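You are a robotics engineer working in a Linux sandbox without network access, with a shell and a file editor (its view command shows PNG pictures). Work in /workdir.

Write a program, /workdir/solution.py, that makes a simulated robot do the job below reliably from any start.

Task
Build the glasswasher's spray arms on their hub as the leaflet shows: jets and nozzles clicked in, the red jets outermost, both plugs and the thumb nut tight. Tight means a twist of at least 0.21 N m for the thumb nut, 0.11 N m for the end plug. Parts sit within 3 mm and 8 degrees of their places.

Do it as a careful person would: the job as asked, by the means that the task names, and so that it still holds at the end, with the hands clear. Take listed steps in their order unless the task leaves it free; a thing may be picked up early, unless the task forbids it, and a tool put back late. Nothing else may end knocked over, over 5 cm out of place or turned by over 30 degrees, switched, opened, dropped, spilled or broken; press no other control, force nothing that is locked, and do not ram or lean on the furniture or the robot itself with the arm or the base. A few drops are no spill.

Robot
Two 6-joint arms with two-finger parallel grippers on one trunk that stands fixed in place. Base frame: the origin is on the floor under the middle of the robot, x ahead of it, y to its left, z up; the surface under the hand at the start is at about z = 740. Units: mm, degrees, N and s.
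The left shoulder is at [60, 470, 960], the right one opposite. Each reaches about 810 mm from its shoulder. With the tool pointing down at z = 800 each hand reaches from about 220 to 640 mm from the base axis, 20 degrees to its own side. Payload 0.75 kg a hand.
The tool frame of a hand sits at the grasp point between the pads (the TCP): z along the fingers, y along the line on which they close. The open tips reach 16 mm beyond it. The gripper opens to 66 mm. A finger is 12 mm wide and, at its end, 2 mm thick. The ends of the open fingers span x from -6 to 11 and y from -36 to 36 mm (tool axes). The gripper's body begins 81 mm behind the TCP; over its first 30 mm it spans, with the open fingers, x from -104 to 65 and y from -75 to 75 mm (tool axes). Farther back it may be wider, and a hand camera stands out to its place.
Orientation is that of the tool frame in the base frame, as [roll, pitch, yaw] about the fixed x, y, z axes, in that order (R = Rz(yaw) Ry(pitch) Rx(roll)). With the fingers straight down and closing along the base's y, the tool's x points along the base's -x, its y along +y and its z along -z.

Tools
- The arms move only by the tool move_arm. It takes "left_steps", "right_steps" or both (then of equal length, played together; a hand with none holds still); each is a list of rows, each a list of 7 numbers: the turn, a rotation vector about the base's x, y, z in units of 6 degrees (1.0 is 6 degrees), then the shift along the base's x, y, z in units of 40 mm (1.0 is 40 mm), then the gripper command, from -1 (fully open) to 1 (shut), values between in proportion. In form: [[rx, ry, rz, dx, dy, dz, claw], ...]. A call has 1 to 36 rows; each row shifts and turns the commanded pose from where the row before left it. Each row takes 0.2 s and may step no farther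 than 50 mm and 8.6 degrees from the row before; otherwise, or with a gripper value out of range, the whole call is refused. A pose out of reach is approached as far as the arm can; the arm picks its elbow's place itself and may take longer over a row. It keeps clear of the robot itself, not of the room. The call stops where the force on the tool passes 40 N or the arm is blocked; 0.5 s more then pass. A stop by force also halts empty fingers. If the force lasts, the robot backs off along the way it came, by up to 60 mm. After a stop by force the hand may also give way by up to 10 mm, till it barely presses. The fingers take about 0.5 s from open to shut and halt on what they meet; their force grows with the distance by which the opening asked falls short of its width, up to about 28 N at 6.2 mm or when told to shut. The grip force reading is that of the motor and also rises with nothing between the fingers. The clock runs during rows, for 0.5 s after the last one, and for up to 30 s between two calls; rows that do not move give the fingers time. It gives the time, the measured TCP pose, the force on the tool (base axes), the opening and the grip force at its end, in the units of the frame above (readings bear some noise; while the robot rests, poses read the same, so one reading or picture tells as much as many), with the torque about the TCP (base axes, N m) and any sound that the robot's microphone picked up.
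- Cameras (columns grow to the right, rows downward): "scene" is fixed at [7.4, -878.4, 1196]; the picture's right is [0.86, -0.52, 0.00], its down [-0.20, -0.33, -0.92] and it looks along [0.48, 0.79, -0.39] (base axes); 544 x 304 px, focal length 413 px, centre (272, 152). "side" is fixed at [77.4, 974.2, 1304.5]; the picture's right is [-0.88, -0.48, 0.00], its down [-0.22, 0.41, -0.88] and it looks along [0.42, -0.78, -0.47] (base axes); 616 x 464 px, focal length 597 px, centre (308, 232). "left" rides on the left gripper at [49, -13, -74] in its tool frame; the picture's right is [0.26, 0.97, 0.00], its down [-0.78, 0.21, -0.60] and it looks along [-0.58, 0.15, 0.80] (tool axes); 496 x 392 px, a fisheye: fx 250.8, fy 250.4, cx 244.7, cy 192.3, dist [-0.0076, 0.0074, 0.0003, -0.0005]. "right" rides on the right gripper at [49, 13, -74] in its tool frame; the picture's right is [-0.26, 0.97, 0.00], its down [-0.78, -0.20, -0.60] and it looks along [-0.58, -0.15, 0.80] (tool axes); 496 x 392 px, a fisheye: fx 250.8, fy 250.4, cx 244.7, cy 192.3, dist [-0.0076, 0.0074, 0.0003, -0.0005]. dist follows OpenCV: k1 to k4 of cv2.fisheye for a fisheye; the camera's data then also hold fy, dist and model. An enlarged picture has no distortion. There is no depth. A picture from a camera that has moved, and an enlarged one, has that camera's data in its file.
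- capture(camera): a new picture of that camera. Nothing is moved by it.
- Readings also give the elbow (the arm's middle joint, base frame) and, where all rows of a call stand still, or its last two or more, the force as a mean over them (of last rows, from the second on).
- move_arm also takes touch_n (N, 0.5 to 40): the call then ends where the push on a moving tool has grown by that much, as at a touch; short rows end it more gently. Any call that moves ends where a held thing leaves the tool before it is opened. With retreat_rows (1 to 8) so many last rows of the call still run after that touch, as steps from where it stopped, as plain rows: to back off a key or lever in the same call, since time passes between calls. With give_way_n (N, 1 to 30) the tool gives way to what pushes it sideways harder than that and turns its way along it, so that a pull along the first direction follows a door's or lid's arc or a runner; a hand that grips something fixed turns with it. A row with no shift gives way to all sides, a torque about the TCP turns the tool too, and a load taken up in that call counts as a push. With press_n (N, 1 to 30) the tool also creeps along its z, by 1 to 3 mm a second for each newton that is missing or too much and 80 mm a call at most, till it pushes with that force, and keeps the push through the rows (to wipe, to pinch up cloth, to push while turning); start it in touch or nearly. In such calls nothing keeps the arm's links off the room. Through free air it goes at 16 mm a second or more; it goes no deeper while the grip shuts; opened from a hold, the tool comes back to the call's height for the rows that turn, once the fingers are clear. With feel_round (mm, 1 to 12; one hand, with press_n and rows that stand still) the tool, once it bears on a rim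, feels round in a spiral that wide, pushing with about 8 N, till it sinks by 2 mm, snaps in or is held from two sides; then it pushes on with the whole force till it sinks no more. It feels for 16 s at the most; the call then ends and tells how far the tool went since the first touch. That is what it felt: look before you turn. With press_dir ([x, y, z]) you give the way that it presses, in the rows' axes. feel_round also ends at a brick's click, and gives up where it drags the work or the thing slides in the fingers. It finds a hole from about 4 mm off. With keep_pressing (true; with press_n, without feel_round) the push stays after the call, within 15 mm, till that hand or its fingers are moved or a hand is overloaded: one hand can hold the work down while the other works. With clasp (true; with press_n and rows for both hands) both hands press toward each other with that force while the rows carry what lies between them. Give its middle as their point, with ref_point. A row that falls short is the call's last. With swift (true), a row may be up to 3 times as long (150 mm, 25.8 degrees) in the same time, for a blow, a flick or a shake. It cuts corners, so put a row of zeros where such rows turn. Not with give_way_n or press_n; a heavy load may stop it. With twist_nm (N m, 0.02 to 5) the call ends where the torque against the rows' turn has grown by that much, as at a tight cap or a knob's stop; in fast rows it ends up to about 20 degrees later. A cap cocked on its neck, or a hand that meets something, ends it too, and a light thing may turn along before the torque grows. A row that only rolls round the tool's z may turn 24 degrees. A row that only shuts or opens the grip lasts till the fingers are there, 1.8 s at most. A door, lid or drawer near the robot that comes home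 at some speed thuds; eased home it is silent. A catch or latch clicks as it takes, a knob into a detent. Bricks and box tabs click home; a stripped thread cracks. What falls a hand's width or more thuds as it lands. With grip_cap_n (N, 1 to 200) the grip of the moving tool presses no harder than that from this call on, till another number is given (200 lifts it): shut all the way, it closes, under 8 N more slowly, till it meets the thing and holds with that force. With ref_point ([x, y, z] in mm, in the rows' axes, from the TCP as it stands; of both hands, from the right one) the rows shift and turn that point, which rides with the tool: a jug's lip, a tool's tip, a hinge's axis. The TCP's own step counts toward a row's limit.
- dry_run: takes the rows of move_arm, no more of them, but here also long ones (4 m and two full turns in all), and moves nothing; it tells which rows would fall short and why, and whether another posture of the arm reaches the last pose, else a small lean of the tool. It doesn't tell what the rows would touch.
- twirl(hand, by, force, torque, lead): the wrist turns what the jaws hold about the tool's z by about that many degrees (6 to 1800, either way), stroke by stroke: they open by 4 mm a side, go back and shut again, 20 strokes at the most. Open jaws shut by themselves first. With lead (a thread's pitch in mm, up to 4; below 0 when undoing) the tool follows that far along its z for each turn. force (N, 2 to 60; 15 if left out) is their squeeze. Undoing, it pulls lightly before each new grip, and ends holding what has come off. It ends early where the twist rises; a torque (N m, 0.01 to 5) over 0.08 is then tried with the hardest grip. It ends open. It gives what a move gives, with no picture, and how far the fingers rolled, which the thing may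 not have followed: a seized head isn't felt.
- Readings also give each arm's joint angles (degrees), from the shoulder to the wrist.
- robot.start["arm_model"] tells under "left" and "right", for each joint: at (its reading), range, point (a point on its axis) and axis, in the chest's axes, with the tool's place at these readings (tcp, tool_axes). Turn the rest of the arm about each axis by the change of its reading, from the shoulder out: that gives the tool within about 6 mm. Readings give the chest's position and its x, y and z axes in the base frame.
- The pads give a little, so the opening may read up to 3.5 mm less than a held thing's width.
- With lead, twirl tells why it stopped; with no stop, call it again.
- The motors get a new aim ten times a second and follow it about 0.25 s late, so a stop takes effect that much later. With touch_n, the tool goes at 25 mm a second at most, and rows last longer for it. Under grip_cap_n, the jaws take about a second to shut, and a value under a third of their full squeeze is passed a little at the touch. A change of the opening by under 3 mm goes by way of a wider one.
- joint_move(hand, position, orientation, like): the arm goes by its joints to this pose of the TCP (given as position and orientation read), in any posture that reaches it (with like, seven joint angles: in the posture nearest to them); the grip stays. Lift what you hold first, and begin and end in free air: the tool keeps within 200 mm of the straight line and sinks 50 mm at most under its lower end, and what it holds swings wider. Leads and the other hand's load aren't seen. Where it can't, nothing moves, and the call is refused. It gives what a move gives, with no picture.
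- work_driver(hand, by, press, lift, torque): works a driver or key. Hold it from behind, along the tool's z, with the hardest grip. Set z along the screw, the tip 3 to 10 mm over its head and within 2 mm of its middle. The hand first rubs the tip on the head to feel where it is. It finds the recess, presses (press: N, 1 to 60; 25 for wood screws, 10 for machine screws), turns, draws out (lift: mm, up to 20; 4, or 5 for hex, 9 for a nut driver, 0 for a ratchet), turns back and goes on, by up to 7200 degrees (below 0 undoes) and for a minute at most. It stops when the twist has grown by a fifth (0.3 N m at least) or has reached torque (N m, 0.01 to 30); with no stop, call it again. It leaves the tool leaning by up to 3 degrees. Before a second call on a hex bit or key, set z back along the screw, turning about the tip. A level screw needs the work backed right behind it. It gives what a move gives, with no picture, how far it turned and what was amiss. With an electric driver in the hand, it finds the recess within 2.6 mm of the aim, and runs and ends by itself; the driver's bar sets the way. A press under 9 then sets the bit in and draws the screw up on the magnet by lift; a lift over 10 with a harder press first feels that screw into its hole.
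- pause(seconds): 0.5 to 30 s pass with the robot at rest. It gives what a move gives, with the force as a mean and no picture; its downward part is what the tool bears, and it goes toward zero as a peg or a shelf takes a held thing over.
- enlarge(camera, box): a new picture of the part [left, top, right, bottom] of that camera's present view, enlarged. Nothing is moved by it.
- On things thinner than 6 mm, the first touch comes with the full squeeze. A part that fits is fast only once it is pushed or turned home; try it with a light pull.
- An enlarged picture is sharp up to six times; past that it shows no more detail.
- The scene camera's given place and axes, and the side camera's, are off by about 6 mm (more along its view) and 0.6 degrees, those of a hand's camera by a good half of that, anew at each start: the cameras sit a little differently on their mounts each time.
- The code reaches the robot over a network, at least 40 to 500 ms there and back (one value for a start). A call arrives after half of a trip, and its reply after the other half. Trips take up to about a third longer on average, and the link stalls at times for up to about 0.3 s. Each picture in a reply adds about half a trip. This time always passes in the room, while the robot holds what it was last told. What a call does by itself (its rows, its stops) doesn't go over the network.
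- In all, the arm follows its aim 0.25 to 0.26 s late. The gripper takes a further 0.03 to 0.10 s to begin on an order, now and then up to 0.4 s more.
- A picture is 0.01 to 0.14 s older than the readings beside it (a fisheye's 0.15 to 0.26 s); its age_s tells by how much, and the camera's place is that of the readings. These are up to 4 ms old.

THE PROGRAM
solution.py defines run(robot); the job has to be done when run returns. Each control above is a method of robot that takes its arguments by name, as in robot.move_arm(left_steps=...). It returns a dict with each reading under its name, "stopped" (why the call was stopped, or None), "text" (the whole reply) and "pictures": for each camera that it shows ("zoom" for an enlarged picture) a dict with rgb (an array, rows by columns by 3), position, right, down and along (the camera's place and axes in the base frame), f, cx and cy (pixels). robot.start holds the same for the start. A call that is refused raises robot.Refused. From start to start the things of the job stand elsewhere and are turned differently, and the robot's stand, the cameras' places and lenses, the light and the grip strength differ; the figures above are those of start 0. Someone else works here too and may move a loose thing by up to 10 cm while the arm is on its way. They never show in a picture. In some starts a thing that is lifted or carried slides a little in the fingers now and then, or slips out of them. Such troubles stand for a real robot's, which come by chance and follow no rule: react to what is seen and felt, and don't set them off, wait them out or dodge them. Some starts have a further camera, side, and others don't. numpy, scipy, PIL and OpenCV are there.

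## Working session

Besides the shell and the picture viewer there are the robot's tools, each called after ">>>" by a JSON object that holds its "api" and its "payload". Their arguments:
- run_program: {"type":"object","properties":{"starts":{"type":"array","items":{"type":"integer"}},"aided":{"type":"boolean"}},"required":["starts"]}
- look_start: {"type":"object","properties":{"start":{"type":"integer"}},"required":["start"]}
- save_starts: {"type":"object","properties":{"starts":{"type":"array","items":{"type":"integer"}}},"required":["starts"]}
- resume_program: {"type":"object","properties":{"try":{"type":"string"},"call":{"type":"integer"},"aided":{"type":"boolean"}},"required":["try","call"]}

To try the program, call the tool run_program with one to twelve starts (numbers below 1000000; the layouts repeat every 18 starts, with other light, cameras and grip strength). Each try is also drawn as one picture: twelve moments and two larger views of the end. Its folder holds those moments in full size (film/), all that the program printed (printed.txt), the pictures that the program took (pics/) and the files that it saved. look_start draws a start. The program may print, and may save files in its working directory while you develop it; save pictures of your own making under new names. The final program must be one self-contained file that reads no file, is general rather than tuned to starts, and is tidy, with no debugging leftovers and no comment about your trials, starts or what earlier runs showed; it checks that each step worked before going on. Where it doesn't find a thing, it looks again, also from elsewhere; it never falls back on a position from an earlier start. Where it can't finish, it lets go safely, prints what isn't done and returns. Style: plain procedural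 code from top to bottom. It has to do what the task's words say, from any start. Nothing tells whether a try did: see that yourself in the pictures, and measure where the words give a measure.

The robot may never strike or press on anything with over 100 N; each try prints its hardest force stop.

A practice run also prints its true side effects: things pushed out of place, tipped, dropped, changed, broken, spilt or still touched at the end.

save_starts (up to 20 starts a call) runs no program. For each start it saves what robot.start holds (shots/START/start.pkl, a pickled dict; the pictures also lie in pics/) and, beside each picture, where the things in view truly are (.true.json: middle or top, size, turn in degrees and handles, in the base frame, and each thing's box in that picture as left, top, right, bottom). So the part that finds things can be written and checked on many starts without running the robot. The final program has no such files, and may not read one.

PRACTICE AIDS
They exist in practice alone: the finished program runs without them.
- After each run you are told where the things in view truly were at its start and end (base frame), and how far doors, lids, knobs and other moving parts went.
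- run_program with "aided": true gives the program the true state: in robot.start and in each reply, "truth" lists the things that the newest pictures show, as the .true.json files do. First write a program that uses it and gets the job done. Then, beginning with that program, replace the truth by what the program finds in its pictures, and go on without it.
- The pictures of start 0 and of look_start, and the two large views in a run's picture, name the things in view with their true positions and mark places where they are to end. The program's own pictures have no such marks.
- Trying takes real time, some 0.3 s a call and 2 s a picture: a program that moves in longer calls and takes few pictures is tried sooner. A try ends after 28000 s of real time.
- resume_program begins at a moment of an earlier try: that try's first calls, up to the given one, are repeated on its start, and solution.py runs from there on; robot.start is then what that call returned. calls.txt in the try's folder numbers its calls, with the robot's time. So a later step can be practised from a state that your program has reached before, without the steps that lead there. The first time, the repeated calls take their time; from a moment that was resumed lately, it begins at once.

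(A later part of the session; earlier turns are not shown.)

```bash
cd /workdir && cat dev/src/k_do.py
```

```text
# ---------------------------------------------------------------- taking and leaving parts

def approach(leg):
    """Hovers over the leg's thing and measures it; False if the plan has to be made anew."""
    hand, thing = leg.hand, leg.part

    def target():
        return handle_of(thing) if leg.slides else thing

    def cost():
        return grip_costs(hand, target(), leg.grip[None], obstacles(thing))[0]

    planned, expected = posed(thing, thing.place, thing.axes), cost()
    place, axes = grip_pose(target(), leg.grip)
    hand.opening = min(66, thing.shape.spread * 2 + 30)
    if not travel(hand, place - (HOVER + 25 * (thing is world.hub)) * axes[:, 2], axes):
        back_off(hand)
        survey()
        return False
    if not inspect(hand, thing) and not (back_off(hand, 30) and inspect(hand, thing)):
        world.missed.append(planned)
        survey()
        return False
    shift, thing.looks = norm(planned.place - thing.place), thing.looks + 1
    return (angle_between(planned.axes[:, 2], thing.axes[:, 2]) < 10
            and (shift < min(2.5 * thing.looks, 8) or shift < 12 and cost() < expected + 1.5))


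def reach_in(hand, thing, grip, gap=GAP):
    """Brings the open fingers round a thing, first to just before it; False if they don't get there."""
    place, axes = grip_pose(thing, grip)
    hand.span = grip_width(thing, grip)
    hand.opening = min(66, hand.span + 2 * gap) if hand.span else 0
    before = np.clip(thing.shape.band[1] - (place + axes @ FINGERTIP - thing.place) @ thing.axes[:, 2], 8, 16) + 6
    return settle(hand, place - before * axes[:, 2], axes, 1.8, 3) and settle(hand, place, axes, 1.4, 2)


def grasp(hand, thing, grip, gap=GAP):
    """Shuts the fingers on a thing; if they don't hold it alone and squarely, they let go and back off."""
    if reach_in(hand, thing, grip, gap) and true_pose(hand)[0][2] < grip_pose(thing, grip)[0][2] + 3.3:
        set_jaws(hand, 0)
        log("  grip", reading(hand, "opening"), reading(hand, "gripper_force"))  #DBG
        if is_gripped(hand):
            return True
        set_jaws(hand, hand.span + 2 * gap)
    hand.failures.append(grip_pose(thing, grip))
    back_off(hand)
    return False


def take_hold(hand, part, grip):
    """Notes the part as held; the fingers have centred and squared it."""
    place, axes = grip_pose(part, grip)
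    miss = axes.T @ (true_pose(hand)[0] - place) * [1, 0, 1]
    place, axes = grip_pose(part, np.r_[grip[:3], 90 * round(grip[3] / 90)])
    note_hold(hand, part, place + axes @ miss, axes)
    hand.held, hand.source, part.turned, part.looks = part, posed(part, part.place, part.axes), 0.0, 0


def is_lost(hand, step=None):
    """Whether the part has left the fingers; if so, it is looked for, first at the step's seat if that is near."""
    if reading(hand, "opening") > hand.span / 2:
        return False
    log("LOST", hand.held.kind, true_pose(hand)[0])  #DBG
    part, near = hand.held, step is not None and norm(seat_offset(step, held_pose(hand))) < 45
    world.last_held[part.kind], hand.held = held_pose(hand).place, None
    call("pause", seconds=2)
    back_off(hand, 25)
    if near:
        move_to(part, seat_of(step))
    else:
        survey()
    return True


def let_go(hand):
    part = hand.held
    relax(hand)
    move_to(part, held_pose(hand))
    set_jaws(hand, hand.span + 2 * GAP)
    world.last_held[part.kind], hand.held = part.place, None
    back_off(hand)


def best_release(hand, goal):
    """The cost and the axes of the best way to turn the held part at its goal; a thread needs room to be started."""
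    turns = goal.axes @ about(2, np.arange(0, 360, 6 if goal.shape.round else 180))
    costs = pose_costs(hand, *tool_for(hand, goal.place, turns), hand.span + 6, obstacles(hand.held), headroom(goal))
    if goal.kind in TWIST and is_aloft(goal):
        costs = costs + np.mean([np.minimum(np.roll(costs, steps), 12) for steps in range(12)], 0)
    return costs.min(), turns[costs.argmin()]


def bring_over(hand, goal, height):
    """Carries the held part to so far above its goal and looks how it sits; returns its axes there, or None."""
    for most_turn in (8, 20):
        cost, axes = best_release(hand, goal)
        above = goal.place + height * (goal.axes[:, 2] if goal.axes[2, 2] > 0.5 else UP)
        if cost > 40 or not travel(hand, *tool_for(hand, above, axes)) or not is_gripped(hand):
            return None
        see_held(hand, may_flip=True)
        if norm(turn_of(held_pose(hand).axes @ axes.T)) < most_turn:
            return axes
    return None


def put_down(hand, goal):
    """Sets the held part on the table; False if it is still in the hand."""
    part, axes = hand.held, bring_over(hand, goal, 22)
    if axes is not None and settle(hand, *tool_for(hand, goal.place + 5 * UP, axes), 2, 2):
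        glide(hand, *tool_for(hand, goal.place - 2 * UP, axes), 4)
        if not is_lost(hand):
            let_go(hand)
            if not inspect(hand, part):
                survey()
        return True
    return is_lost(hand)


def set_aside(hand):
    """Puts the held part down wherever, and whichever way up, its grip allows."""
    part = hand.held
    for _ in range(5):
        move_to(part, held_pose(hand))
        others = [other for other in world.loose if other is not part]
        poses = waiting_poses(part, others + keep_out(world.hub.place) * part.shape.round, [hand])
        for tilt in (25, 90, 180) if part.shape.stem else (25, 90) if part.shape.small else (25, 50) * part.shape.round:
            poses += tipped_poses(poses[:2], tilt)
        poses += [] if is_aloft(hand.source) else [(8, hand.source)]
        releases = [(toll + min(tilt_of(pose.axes[:, 2]) / 6, 5), *best_release(hand, pose), pose) for toll, pose in poses]
        if not releases:
            break
        *_, axes, goal = min(releases, key=lambda release: release[0] + release[1])
        log("  aside", goal.place, tilt_of(goal.axes[:, 2]), _)  #DBG
        if put_down(hand, goal):
            return
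        hand.failures.append(tool_for(hand, goal.place, axes))
    raise RuntimeError(f"no place was found for the {part.kind}")


def slide(leg):
    """Draws the hub by its boss, or a flat part under the fingertips, over the table."""
    hand, thing, shift = leg.hand, leg.part, (leg.goal.place - leg.part.place) * [1, 1, 0]
    if thing is world.hub:
        force, ready = 12 * unit(shift), grasp(hand, handle_of(thing), leg.grip, 7)
    else:
        force, ready = 1.5 * unit(shift) - 4 * UP, reach_in(hand, handle_of(thing), leg.grip) or not back_off(hand)
        ready = ready and glide(hand, true_pose(hand)[0] - 3 * UP, true_pose(hand)[1], 4, force=force * UP)
    if not ready:
        return
    (start, axes), origin, count = true_pose(hand), thing.place, int(norm(shift) / 30) + 1
    for index in range(1, count + 5):
        target = start + shift * min(1, index / count)
        if not glide(hand, target, axes, 9, force=force) or thing is world.hub and not is_gripped(hand):
            break
        thing.place = origin + (true_pose(hand)[0] - start) * [1, 1, 0]
        miss = (true_pose(hand)[0] - target) * [1, 1, 0]
        if index >= count and miss @ unit(shift) > -5:
            break
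        if thing is world.hub:
            force = force - 0.4 * miss
            force *= min(1, 22 / norm(force))
    relax(hand)
    if thing is world.hub and is_gripped(hand):
        set_jaws(hand, 54)
    back_off(hand, HOVER + 25)
    set_jaws(hand, 66)
    if not inspect(hand, thing, 6):
        survey()
    if thing is not world.hub and norm(thing.place - origin) < 10 or thing.shape.small:
        hand.failures.append((start, axes))


# ---------------------------------------------------------------- fitting parts

CLICKING = ("red jet", "blue jet", "nozzle")
TWIST = {"end plug": 0.11, "thumb nut": 0.21}  # N m
THREAD = {"end plug": 4.5, "thumb nut": 8.0}  # mm that are screwed down
MOST_TURN = 3600  # degrees within which a part that is on its thread gets tight


def has_clicked():
    """Whether a jet or nozzle was heard to click home in this try, and none to pop out since."""
    return world.heard.rfind("snap") > world.heard.rfind("pop")


def heights_of(step):
    """How far above its seat a part is clear of its carrier, and how far above it the two first fit closely."""
    kind, _, (_, _, height), _ = STEPS[step]
    if SHAPES[kind].stem:
        return SHAPES[kind].stem, SHAPES[kind].stem
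    return 152 - height, (54 if height < 54 else 130 if height < 130 else 152) - height


def seat_offset(step, part):
    seat = seat_of(step)
    return (part.place - seat.place) @ seat.axes


def is_at_seat(part, step):
    return norm(seat_offset(step, part)) < 16


def over_seat(hand, step, aim, offset, spin=0.0):
    """The tool's pose that holds the part at this offset from its aim: a shift on its seat and a turn about it."""
    seat = seat_of(step)
    return tool_for(hand, seat.place + (aim.shift + offset) @ seat.axes.T, seat.axes @ about(2, aim.yaw + spin))


def lower(hand, step, aim, height, push, wiggle=False):
    """Pushes the held part toward a height over its seat, if asked in a small circle.

    Returns the height that it gets to, or infinity if the hand meets hard resistance.
    """
    gap = seat_offset(step, held_pose(hand))[2] - height
    offsets = np.linspace([0, 0, height + gap], [0, 0, height], int(abs(gap) / 15) + 2)[1:]
    if wiggle:
        offsets = height * UP + np.r_[[1.6] * 12, 0][:, None] * heading(np.arange(13) * 45)
    waypoints = joints_of(hand, *over_seat(hand, step, aim, offsets))
    moved = follow([(hand, waypoints)], 1.5 if wiggle else 12 if gap > 20 else 4, force=-push * UP)
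    log("    at", height, push, "wiggle" * wiggle, seat_offset(step, held_pose(hand)), world.heard.strip(), np.array(reading(hand, "force")))  #DBG
    force = reading(hand, "force")
    return seat_offset(step, held_pose(hand))[2] if moved and force[2] < 18 + push and norm(force[:2]) < 16 else np.inf


def measure_entry(hand, step):
    """Looks at the held part and its carrier; returns its offset from its seat and its tilt."""
    see_held(hand)
    see_carrier(hand, step, [held_pose(hand)], pushed=True)
    part = held_pose(hand)
    log("    entered?", seat_offset(step, part), "tilt", angle_between(part.axes[:, 2], seat_of(step).axes[:, 2]))  #DBG
    return seat_offset(step, part), angle_between(part.axes[:, 2], seat_of(step).axes[:, 2])


def has_entered(hand, step):
    """Looks whether the held part stands upright and well inside its hole or on its stud."""
    offset, tilt = measure_entry(hand, step)
    depth, most_tilt = (0.5 if norm(offset[:2]) < 1.3 else 1.8, 10) if hand.held.kind in CLICKING else (3.3, 7)
    return offset[2] < heights_of(step)[1] - depth and tilt < most_tilt


def has_caught(hand, step, aim):
    """Lifts the held part a little and looks whether its carrier comes along; if so, lets both down again."""
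    entry = heights_of(step)[1]
    lower(hand, step, aim, entry + 4, 0)
    if not is_gripped(hand) or measure_entry(hand, step)[0][2] > entry - 1:
        return False
    log("    CAUGHT")  #DBG
    follow_carriers()
    return np.isfinite(lower(hand, step, aim, THREAD[hand.held.kind], 0))


def sinks(hand, step, aim, height, enough, pushes):
    """Lowers the held part toward a height, with one push after the other, till it is low enough or blocked."""
    for push in pushes:
        reached = lower(hand, step, aim, height - (push > 0), push, wiggle=push == 3)
        if reached < enough or np.isinf(reached):
            break
    return reached < enough


def slip_over(hand, step, aim):
    """Lets the held part down the spindle: first over the place where the two fit closely, then home."""
    entry = heights_of(step)[1]
    return sinks(hand, step, aim, entry - 9, entry - 3, (0, 2, 3)) and sinks(hand, step, aim, 0, 2.2, (0, 2, 3, 7))


def click_in(hand, step, aim):
    """Pushes the held part into its hole till it clicks; the arm tilts under the push, so it is measured anew."""
    for push, wiggle in ((0, False), (3, False), (3, True), (6, False), (8, False), (11, False)):
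        blocked = push > 3 and not has_entered(hand, step) or np.isinf(lower(hand, step, aim, 0, push, wiggle))
        if blocked or has_clicked():
            return has_clicked()
    return has_entered(hand, step)


def start_thread(hand, step, aim):
    """Sets the held part on its thread and gives it a first part of a turn, so that it stands by itself."""
    if np.isinf(lower(hand, step, aim, 3, 0)) or np.isinf(lower(hand, step, aim, 3, 1.5)):
        return False
    if not (any(np.isfinite(lower(hand, step, aim, 3, push, True)) and has_entered(hand, step) for push in (1.5, 3))
            or has_caught(hand, step, aim)):
        return False
    places, axes = over_seat(hand, step, aim, seat_offset(step, held_pose(hand)) * UP, -np.arange(0, 91, 10))
    costs = pose_costs(hand, places, axes, hand.span + 6, obstacles(hand.held), 5)
    count = max(1, np.argmax(np.r_[costs > 10, True]))
    log("    thread start", 10 * count - 10)  #DBG
    follow([(hand, joints_of(hand, places[:count], axes[:count]))], 30, force=-1.0 * UP, twist_nm=0.15)
    return True


def is_seated(hand, step, part):
    """Looks whether the part sits upright on its carrier, and notes how far it stands proud."""
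    see_carrier(hand, step, [part])
    seat = seat_of(step)
    guess = unspun(posed(part, seat.place + part.proud * seat.axes[:, 2], seat.axes), part.axes) if part.shape.round else part
    views, others = [look(hand, middle_of(guess), min(35 + 4 * part.shape.spread, 300))], [world.hub, *world.fitted.values()]
    for spread in ([1.2, 1.2, 2.5, 2, 2, 0], [3, 3, 3, 7, 7, 0]) if part.shape.small else ([2, 2, 2, 1, 1, 2 * (not part.shape.round)],):
        result = fit(guess, views, spread, seat.axes, others, tries=int(200 * spread[0]) + 200)
        if result.support > 0.5:
            break
    offset, tilt = seat_offset(step, result), angle_between(result.axes[:, 2], seat.axes[:, 2])
    log("  seated?", step, "v", len(DBG.views) - 1, offset, "tilt", tilt, "sup", result.support, "toll", bore_toll(result, views[0]))  #DBG
    aside, highest = (6, heights_of(step)[1] + 1.5) if part.kind in TWIST else (3.5, heights_of(step)[1] - 2 if part.shape.stem else 3.5)
    if result.support - bore_toll(result, views[0]) < 0.35 or norm(offset[:2]) > aside or tilt > 7 or not -6 < offset[2] < highest:
        return False
    move_to(part, result)
    part.proud = np.clip(offset[2], 0, THREAD.get(part.kind, 3))
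    return True


def list_as_fitted(step, part):
    world.loose = [other for other in world.loose if other is not part]
    part.axes = part.axes @ about(2, 180 * (part.axes[:, 0] @ seat_of(step).axes[:, 0] < 0))
    world.fitted[step] = part


def note_fit(hand, step, part):
    """Lists the part as fitted if it sits on its carrier, else as loose; True if it sits there.

    A part that was just heard to click does; one that went round and round without getting tight doesn't.
    """
    world.loose = [other for other in world.loose if other is not part] + [part]
    world.fitted.pop(step, None)
    if part.turned < MOST_TURN and is_seated(hand, step, part) or part.kind in CLICKING and has_clicked():
        list_as_fitted(step, part)
    return step in world.fitted


def vantage(hand):
    """A place beside the present one from which the camera sees most of the hub past the held part."""
    place, axes = true_pose(hand)
    places = place + 100 * heading(np.arange(0, 360, 20)) + 15 * UP
    costs = pose_costs(hand, places, np.tile(axes, (len(places), 1, 1)), hand.span + 6, obstacles(hand.held))
    for index, there in enumerate(places):
        view = Record(hand=hand, lens=hand.lens, opening=hand.span)
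        view.place, view.axes = camera_pose(hand, there, axes)
        held = posed(hand.held, there + axes @ hand.hold[0], axes @ hand.hold[1])
        seen = visible_edges(world.hub, view, [world.hub, held])[0]
        costs[index] -= np.sqrt(np.bincount(np.digitize(seen[:, 2] - TABLE, [11, 55, 131]))).sum() / 4
    log("  vantage", costs)  #DBG
    return places[costs.argmin()]


def find_carrier(hand, step):
    """Measures what the held part goes on; the screen would hide the hub, so it is taken aside for that."""
    if hand.held.kind != "scrap screen":
        return see_carrier(hand, step, [held_pose(hand)])
    place, axes = true_pose(hand)
    return (travel(hand, vantage(hand), axes) and see_carrier(hand, step, [held_pose(hand)])
            and travel(hand, place + 5 * UP, axes))


def has_slid(hand, hold):
    """Whether the part has moved far in the fingers since it sat in them like this."""
    middles = [place + hand.held.shape.middle * axes[:, 2] for place, axes in (hold, hand.hold)]
    return norm(middles[0] - middles[1]) > 6 or angle_between(hold[1][:, 2], hand.hold[1][:, 2]) > 14


def fit_on(hand, step):
    """Puts the held part on its carrier; if it won't go on, it is set aside for a new try.

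    The camera judges distance worst, so further tries aim nearer to it and farther from it.
    """
    part, (clear, entry) = hand.held, heights_of(step)
    put_in = start_thread if part.kind in TWIST else click_in if part.kind in CLICKING else slip_over
    axes, hold = bring_over(hand, seat_of(step), clear + 14), hand.hold
    for nearer in (0, 2, -2, 4, -4) if axes is not None else ():
        if not find_carrier(hand, step):
            set_aside(hand)
            return survey()
        seat = seat_of(step)
        yaw, sight = bearing(axes[:, 0] @ seat.axes), (camera_pose(hand, *true_pose(hand))[0] - seat.place) @ seat.axes
        aim = Record(yaw=yaw if part.shape.round else 180 * round(yaw / 180), shift=nearer * unit(sight * [1, 1, 0]))
        settled = settle(hand, *over_seat(hand, step, aim, (entry + 4) * UP), 0.7, 7)
        if settled and put_in(hand, step, aim) and is_gripped(hand):
            let_go(hand)
            part.proud = THREAD.get(part.kind, 0.0)
            return note_fit(hand, step, part)
        log("RETRY", step)  #DBG
        if not is_gripped(hand) or not glide(hand, *over_seat(hand, step, aim, (clear + 14) * UP), rest=1):
            break
        see_held(hand)
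        if not settled or not is_gripped(hand) or has_slid(hand, hold):
            break
    hand.failures += [] if axes is None else [tool_for(hand, seat_of(step).place, axes)]
    if not is_lost(hand, step):
        set_aside(hand)


def lift(hand, part, step):
    """Raises the gripped part; False if it is lost, or if it proves to be screwed in or stuck and is left there."""
    (place, axes), screwed = true_pose(hand), step is not None and part.kind in TWIST and is_at_seat(part, step)
    rise, back = 15 if screwed else headroom(part), 0 if is_on_spindle(part) or is_aloft(part) else 12
    target = place + rise * UP - back * axes[:, 2]
    glide(hand, target, axes, 15)
    if is_lost(hand, step):
        return False
    stuck = part.shape.small and true_pose(hand)[0][2] < target[2] - 6 and reading(hand, "force")[2] < -6.5
    screwed = screwed and (stuck or has_entered(hand, step))
    if screwed or stuck:
        log("STUCK PART" if stuck else "SCREWED", part.kind)  #DBG
        glide(hand, place, axes)
        let_go(hand)
    if screwed:
        list_as_fitted(step, part)
    elif stuck:
        hand.failures.append((place, axes))
        note_setback(f"the {part.kind} is stuck fast where it lies", 3)
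    return hand.held is not None


def carry_out(leg, step=None):
    """Does one leg: a slide, a move to a waiting place, or, with a step, the fitting of its part."""
    hand, part = leg.hand, leg.part
    log("LEG", step, part.kind, part.place, hand.name, leg.grip, "slide" if leg.slides else "", "to", leg.goal.place, "cost", leg.cost)  #DBG
    if not approach(leg):
        return
    if leg.slides:
        return slide(leg)
    if step is not None and is_at_seat(part, step) and note_fit(hand, step, part) or not grasp(hand, part, leg.grip):
        return
    take_hold(hand, part, leg.grip)
    if not lift(hand, part, step):
        return
    if step is not None:
        return fit_on(hand, step)
    if not put_down(hand, leg.goal):
        set_aside(hand)
    hand.failures.append(grip_pose(hand.source, leg.grip))  # so that a leg that was of no use isn't repeated


def press_home(step):
    """Presses a jet or nozzle that was not heard to click with the shut fingertips; True once it is down."""
    part = world.fitted[step]
    choice = best_grips(handle_of(part), obstacles(part))
    best = np.unravel_index(choice.costs.argmin(), choice.costs.shape)
    hand, grip = world.hands[best[0]], choice.grips[best]
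    place, axes = grip_pose(handle_of(part), grip)
    log("PRESS", step, hand.name, grip, choice.costs[best])  #DBG
    hand.opening = 50
    if not (travel(hand, place - HOVER * axes[:, 2], axes) and note_fit(hand, step, part)):
        return False
    pressed = reach_in(hand, handle_of(part), grip)
    place, axes = grip_pose(handle_of(part), grip)
    for push in (2, 6, 10, 15, 19):
        pressed = pressed and (has_clicked() or glide(hand, place - 4.5 * UP, axes, 4, force=-push * UP, rest=2))
    pressed = pressed and reading(hand, "force")[2] > 7
    hand.failures.append((place, axes))
    relax(hand)
    back_off(hand)
    set_jaws(hand, 50)
    return note_fit(hand, step, part) and (has_clicked() or pressed and part.proud < 2.5)


# ---------------------------------------------------------------- screwing

def plan_strokes(part, things):
    """The hand, and the grips from first to last, of the best clockwise stroke about the part's axis."""
    best, azimuths = (np.inf, None, None), np.arange(360, -150, -10)
    for hand in world.hands:
        for lean in np.arange(0, 46, 5):
            options = grid([lean], [0], azimuths, [0])
            costs = grip_costs(hand, part, options, things, 5) + (lean / 30) ** 2
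            for count in (16, 13, 10, 7, 5):
                worst = sliding_window_view(costs, count).max(1) + 24 / (count - 1)
                best = min(best, (worst.min(), hand, options[worst.argmin():][:count]), key=lambda option: option[0])
    log("  strokes", best[0], best[1] and best[1].name, best[1] and best[2][[0, -1]].ravel())  #DBG
    return best[1:]


def wrist_twist(hand):
    """The clockwise twist that the fingers exert about the upright, from the wrist's last joint."""
    axis = true_pose(hand)[1][:, 2]
    return np.dot(reading(hand, "moment"), read_pose(hand)[1][:, 2]) / axis[2]


def swing(hand, part, grip, azimuth, speed, **options):
    """Turns the tool about the part's axis from its present azimuth to another one."""
    now = azimuth + wrap(bearing(true_pose(hand)[1][:, 1]) - 90 - azimuth)
    arc = grid(grip[:1], grip[1:2], np.linspace(now, azimuth, int(abs(now - azimuth) / 10) + 2)[1:], [0])
    return follow([(hand, joints_of(hand, *grip_pose(part, arc)))], speed, **options)


def proves_tight(hand, part, grip, needed):
    """Turns on in small steps till the wrist's twist is well over what is needed, or stays over it as the pads slip."""
    twists = []
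    for step in range(1, 10):
        if not swing(hand, part, grip, grip[2] - 5 * step, 30) or not is_gripped(hand):
            return False
        twists.append(wrist_twist(hand))
        log("    twist", wrist_twist(hand), np.array(reading(hand, "force")))  #DBG
        if twists[-1] > 1.25 * needed + 0.12:
            return True
    return np.median(twists) > needed + 0.05


def turn_down(hand, part, stroke):
    """Turns a part that stands between the open fingers, stroke by stroke; True once it is tight."""
    first, needed, resisted = stroke[0], TWIST[part.kind], False
    pressed = posed(part, part.place - 1.5 * UP, part.axes)
    while part.turned < MOST_TURN:
        part.turned += first[2] - stroke[-1, 2]
        set_jaws(hand, 0)
        if not is_gripped(hand):
            break
        tight = resisted and proves_tight(hand, pressed, first, needed)
        resisted = not resisted and not (swing(hand, pressed, first, stroke[-1, 2], 45, twist_nm=needed + 0.08)
                                         and wrist_twist(hand) < needed)
        log("  stroke", resisted, tight, wrist_twist(hand), wrap(bearing(true_pose(hand)[1][:, 1]) - 90 - first[2]), reading(hand, "opening"), true_pose(hand)[0] - part.place, np.array(reading(hand, "force")))  #DBG
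        if not is_gripped(hand):
            break
        relax(hand)
        set_jaws(hand, part.shape.width + 12)
        if tight or not swing(hand, part, first, first[2], 45):
            return tight
    return False


def tighten(step):
    """Screws a plug or the nut down; True once it is tight and on its seat."""
    part = world.fitted[step]
    hand, stroke = plan_strokes(posed(part, part.place, np.eye(3)), obstacles(part))
    if hand is None:
        return False
    place, axes = grip_pose(posed(part, part.place, np.eye(3)), stroke[0])
    hand.opening = part.shape.width + 24
    if not travel(hand, place - HOVER * axes[:, 2], axes) or not note_fit(hand, step, part):
        return False
    upright = posed(part, part.place - 0.3 * part.proud * UP, np.eye(3))
    tight = reach_in(hand, upright, stroke[0], 6) and turn_down(hand, upright, stroke)
    set_jaws(hand, part.shape.width + 12)
    back_off(hand)
    part.proud, part.turned = (0.0, 0.0) if tight else (part.proud / 2, upright.turned)
    hand.failures += [] if tight else [(place, axes)]
    return note_fit(hand, step, part) and tight


# ---------------------------------------------------------------- the job

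def prepare_site():
    """Clears a place where the hands reach all of the work, and draws the hub there."""
    for slides_left in range(4, -1, -1):
        site = choose_site() if slides_left else world.hub.place
        for _ in range(30):
            areas = keep_out(site)
            leg = min([NO_WAY] + [plan_way(part, None, areas) for part in in_the_way(areas)], key=lambda option: option.cost)
            if leg.goal is None:
                break
            carry_out(leg)
        if norm(site - world.hub.place) < 8:
            return
        leg = plan_hub_slide(site)
        if leg.goal is not None:
            carry_out(leg)


def bring(step):
    """Does the next leg that brings a part for the step toward its seat."""
    seat = seat_of(step)
    if not loose_for(step):
        note_setback(f"the {seat.kind} was not found", 3)
        world.loose.append(seat_of(step))
    areas = keep_out(world.hub.place)
    parts = [part for part in loose_for(step) if is_at_seat(part, step)] or loose_for(step)
    leg = min([NO_WAY] + [plan_way(part, seat, areas) for part in parts], key=lambda option: option.cost)
    if leg.goal is None:
        survey()
    else:
        carry_out(leg, step if leg.goal is seat else None)


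def make_fast(step):
    """Screws down or presses home a part that sits on its carrier; True once it is fast."""
    if STEPS[step][0] in TWIST:
        return tighten(step)
    return STEPS[step][0] not in CLICKING or has_clicked() or press_home(step)


def work_on(step):
    """One try at a step; True once it is done."""
    for hand in world.hands:
        if hand.held and not is_lost(hand):
            set_aside(hand)
    if step not in world.fitted:
        bring(step)
    return step in world.fitted and make_fast(step)


def build():
    """Works on the first open step till none is left; a part that is heard to pop out opens its step again."""
    while len(world.done) < len(STEPS):
        step, world.heard = min(set(range(len(STEPS))) - world.done), ""
        note_setback(f"part {step + 1}, a {STEPS[step][0]}, could not be fitted", 24)
        try:
            if work_on(step):
                world.fitted[step].proud = 0.0
                world.done.add(step)
        except world.robot.Refused:
            log("REFUSED", traceback.format_exc()[-600:])  #DBG
            for hand in world.hands:
                anchor(hand)
        if "pop" in world.heard:
            world.done -= {other for other in world.done if STEPS[other][0] in CLICKING}
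        for hand in world.hands if step in world.done else ():
            hand.failures = []
        if step in world.done: checkpoint(step)  #DBG
```

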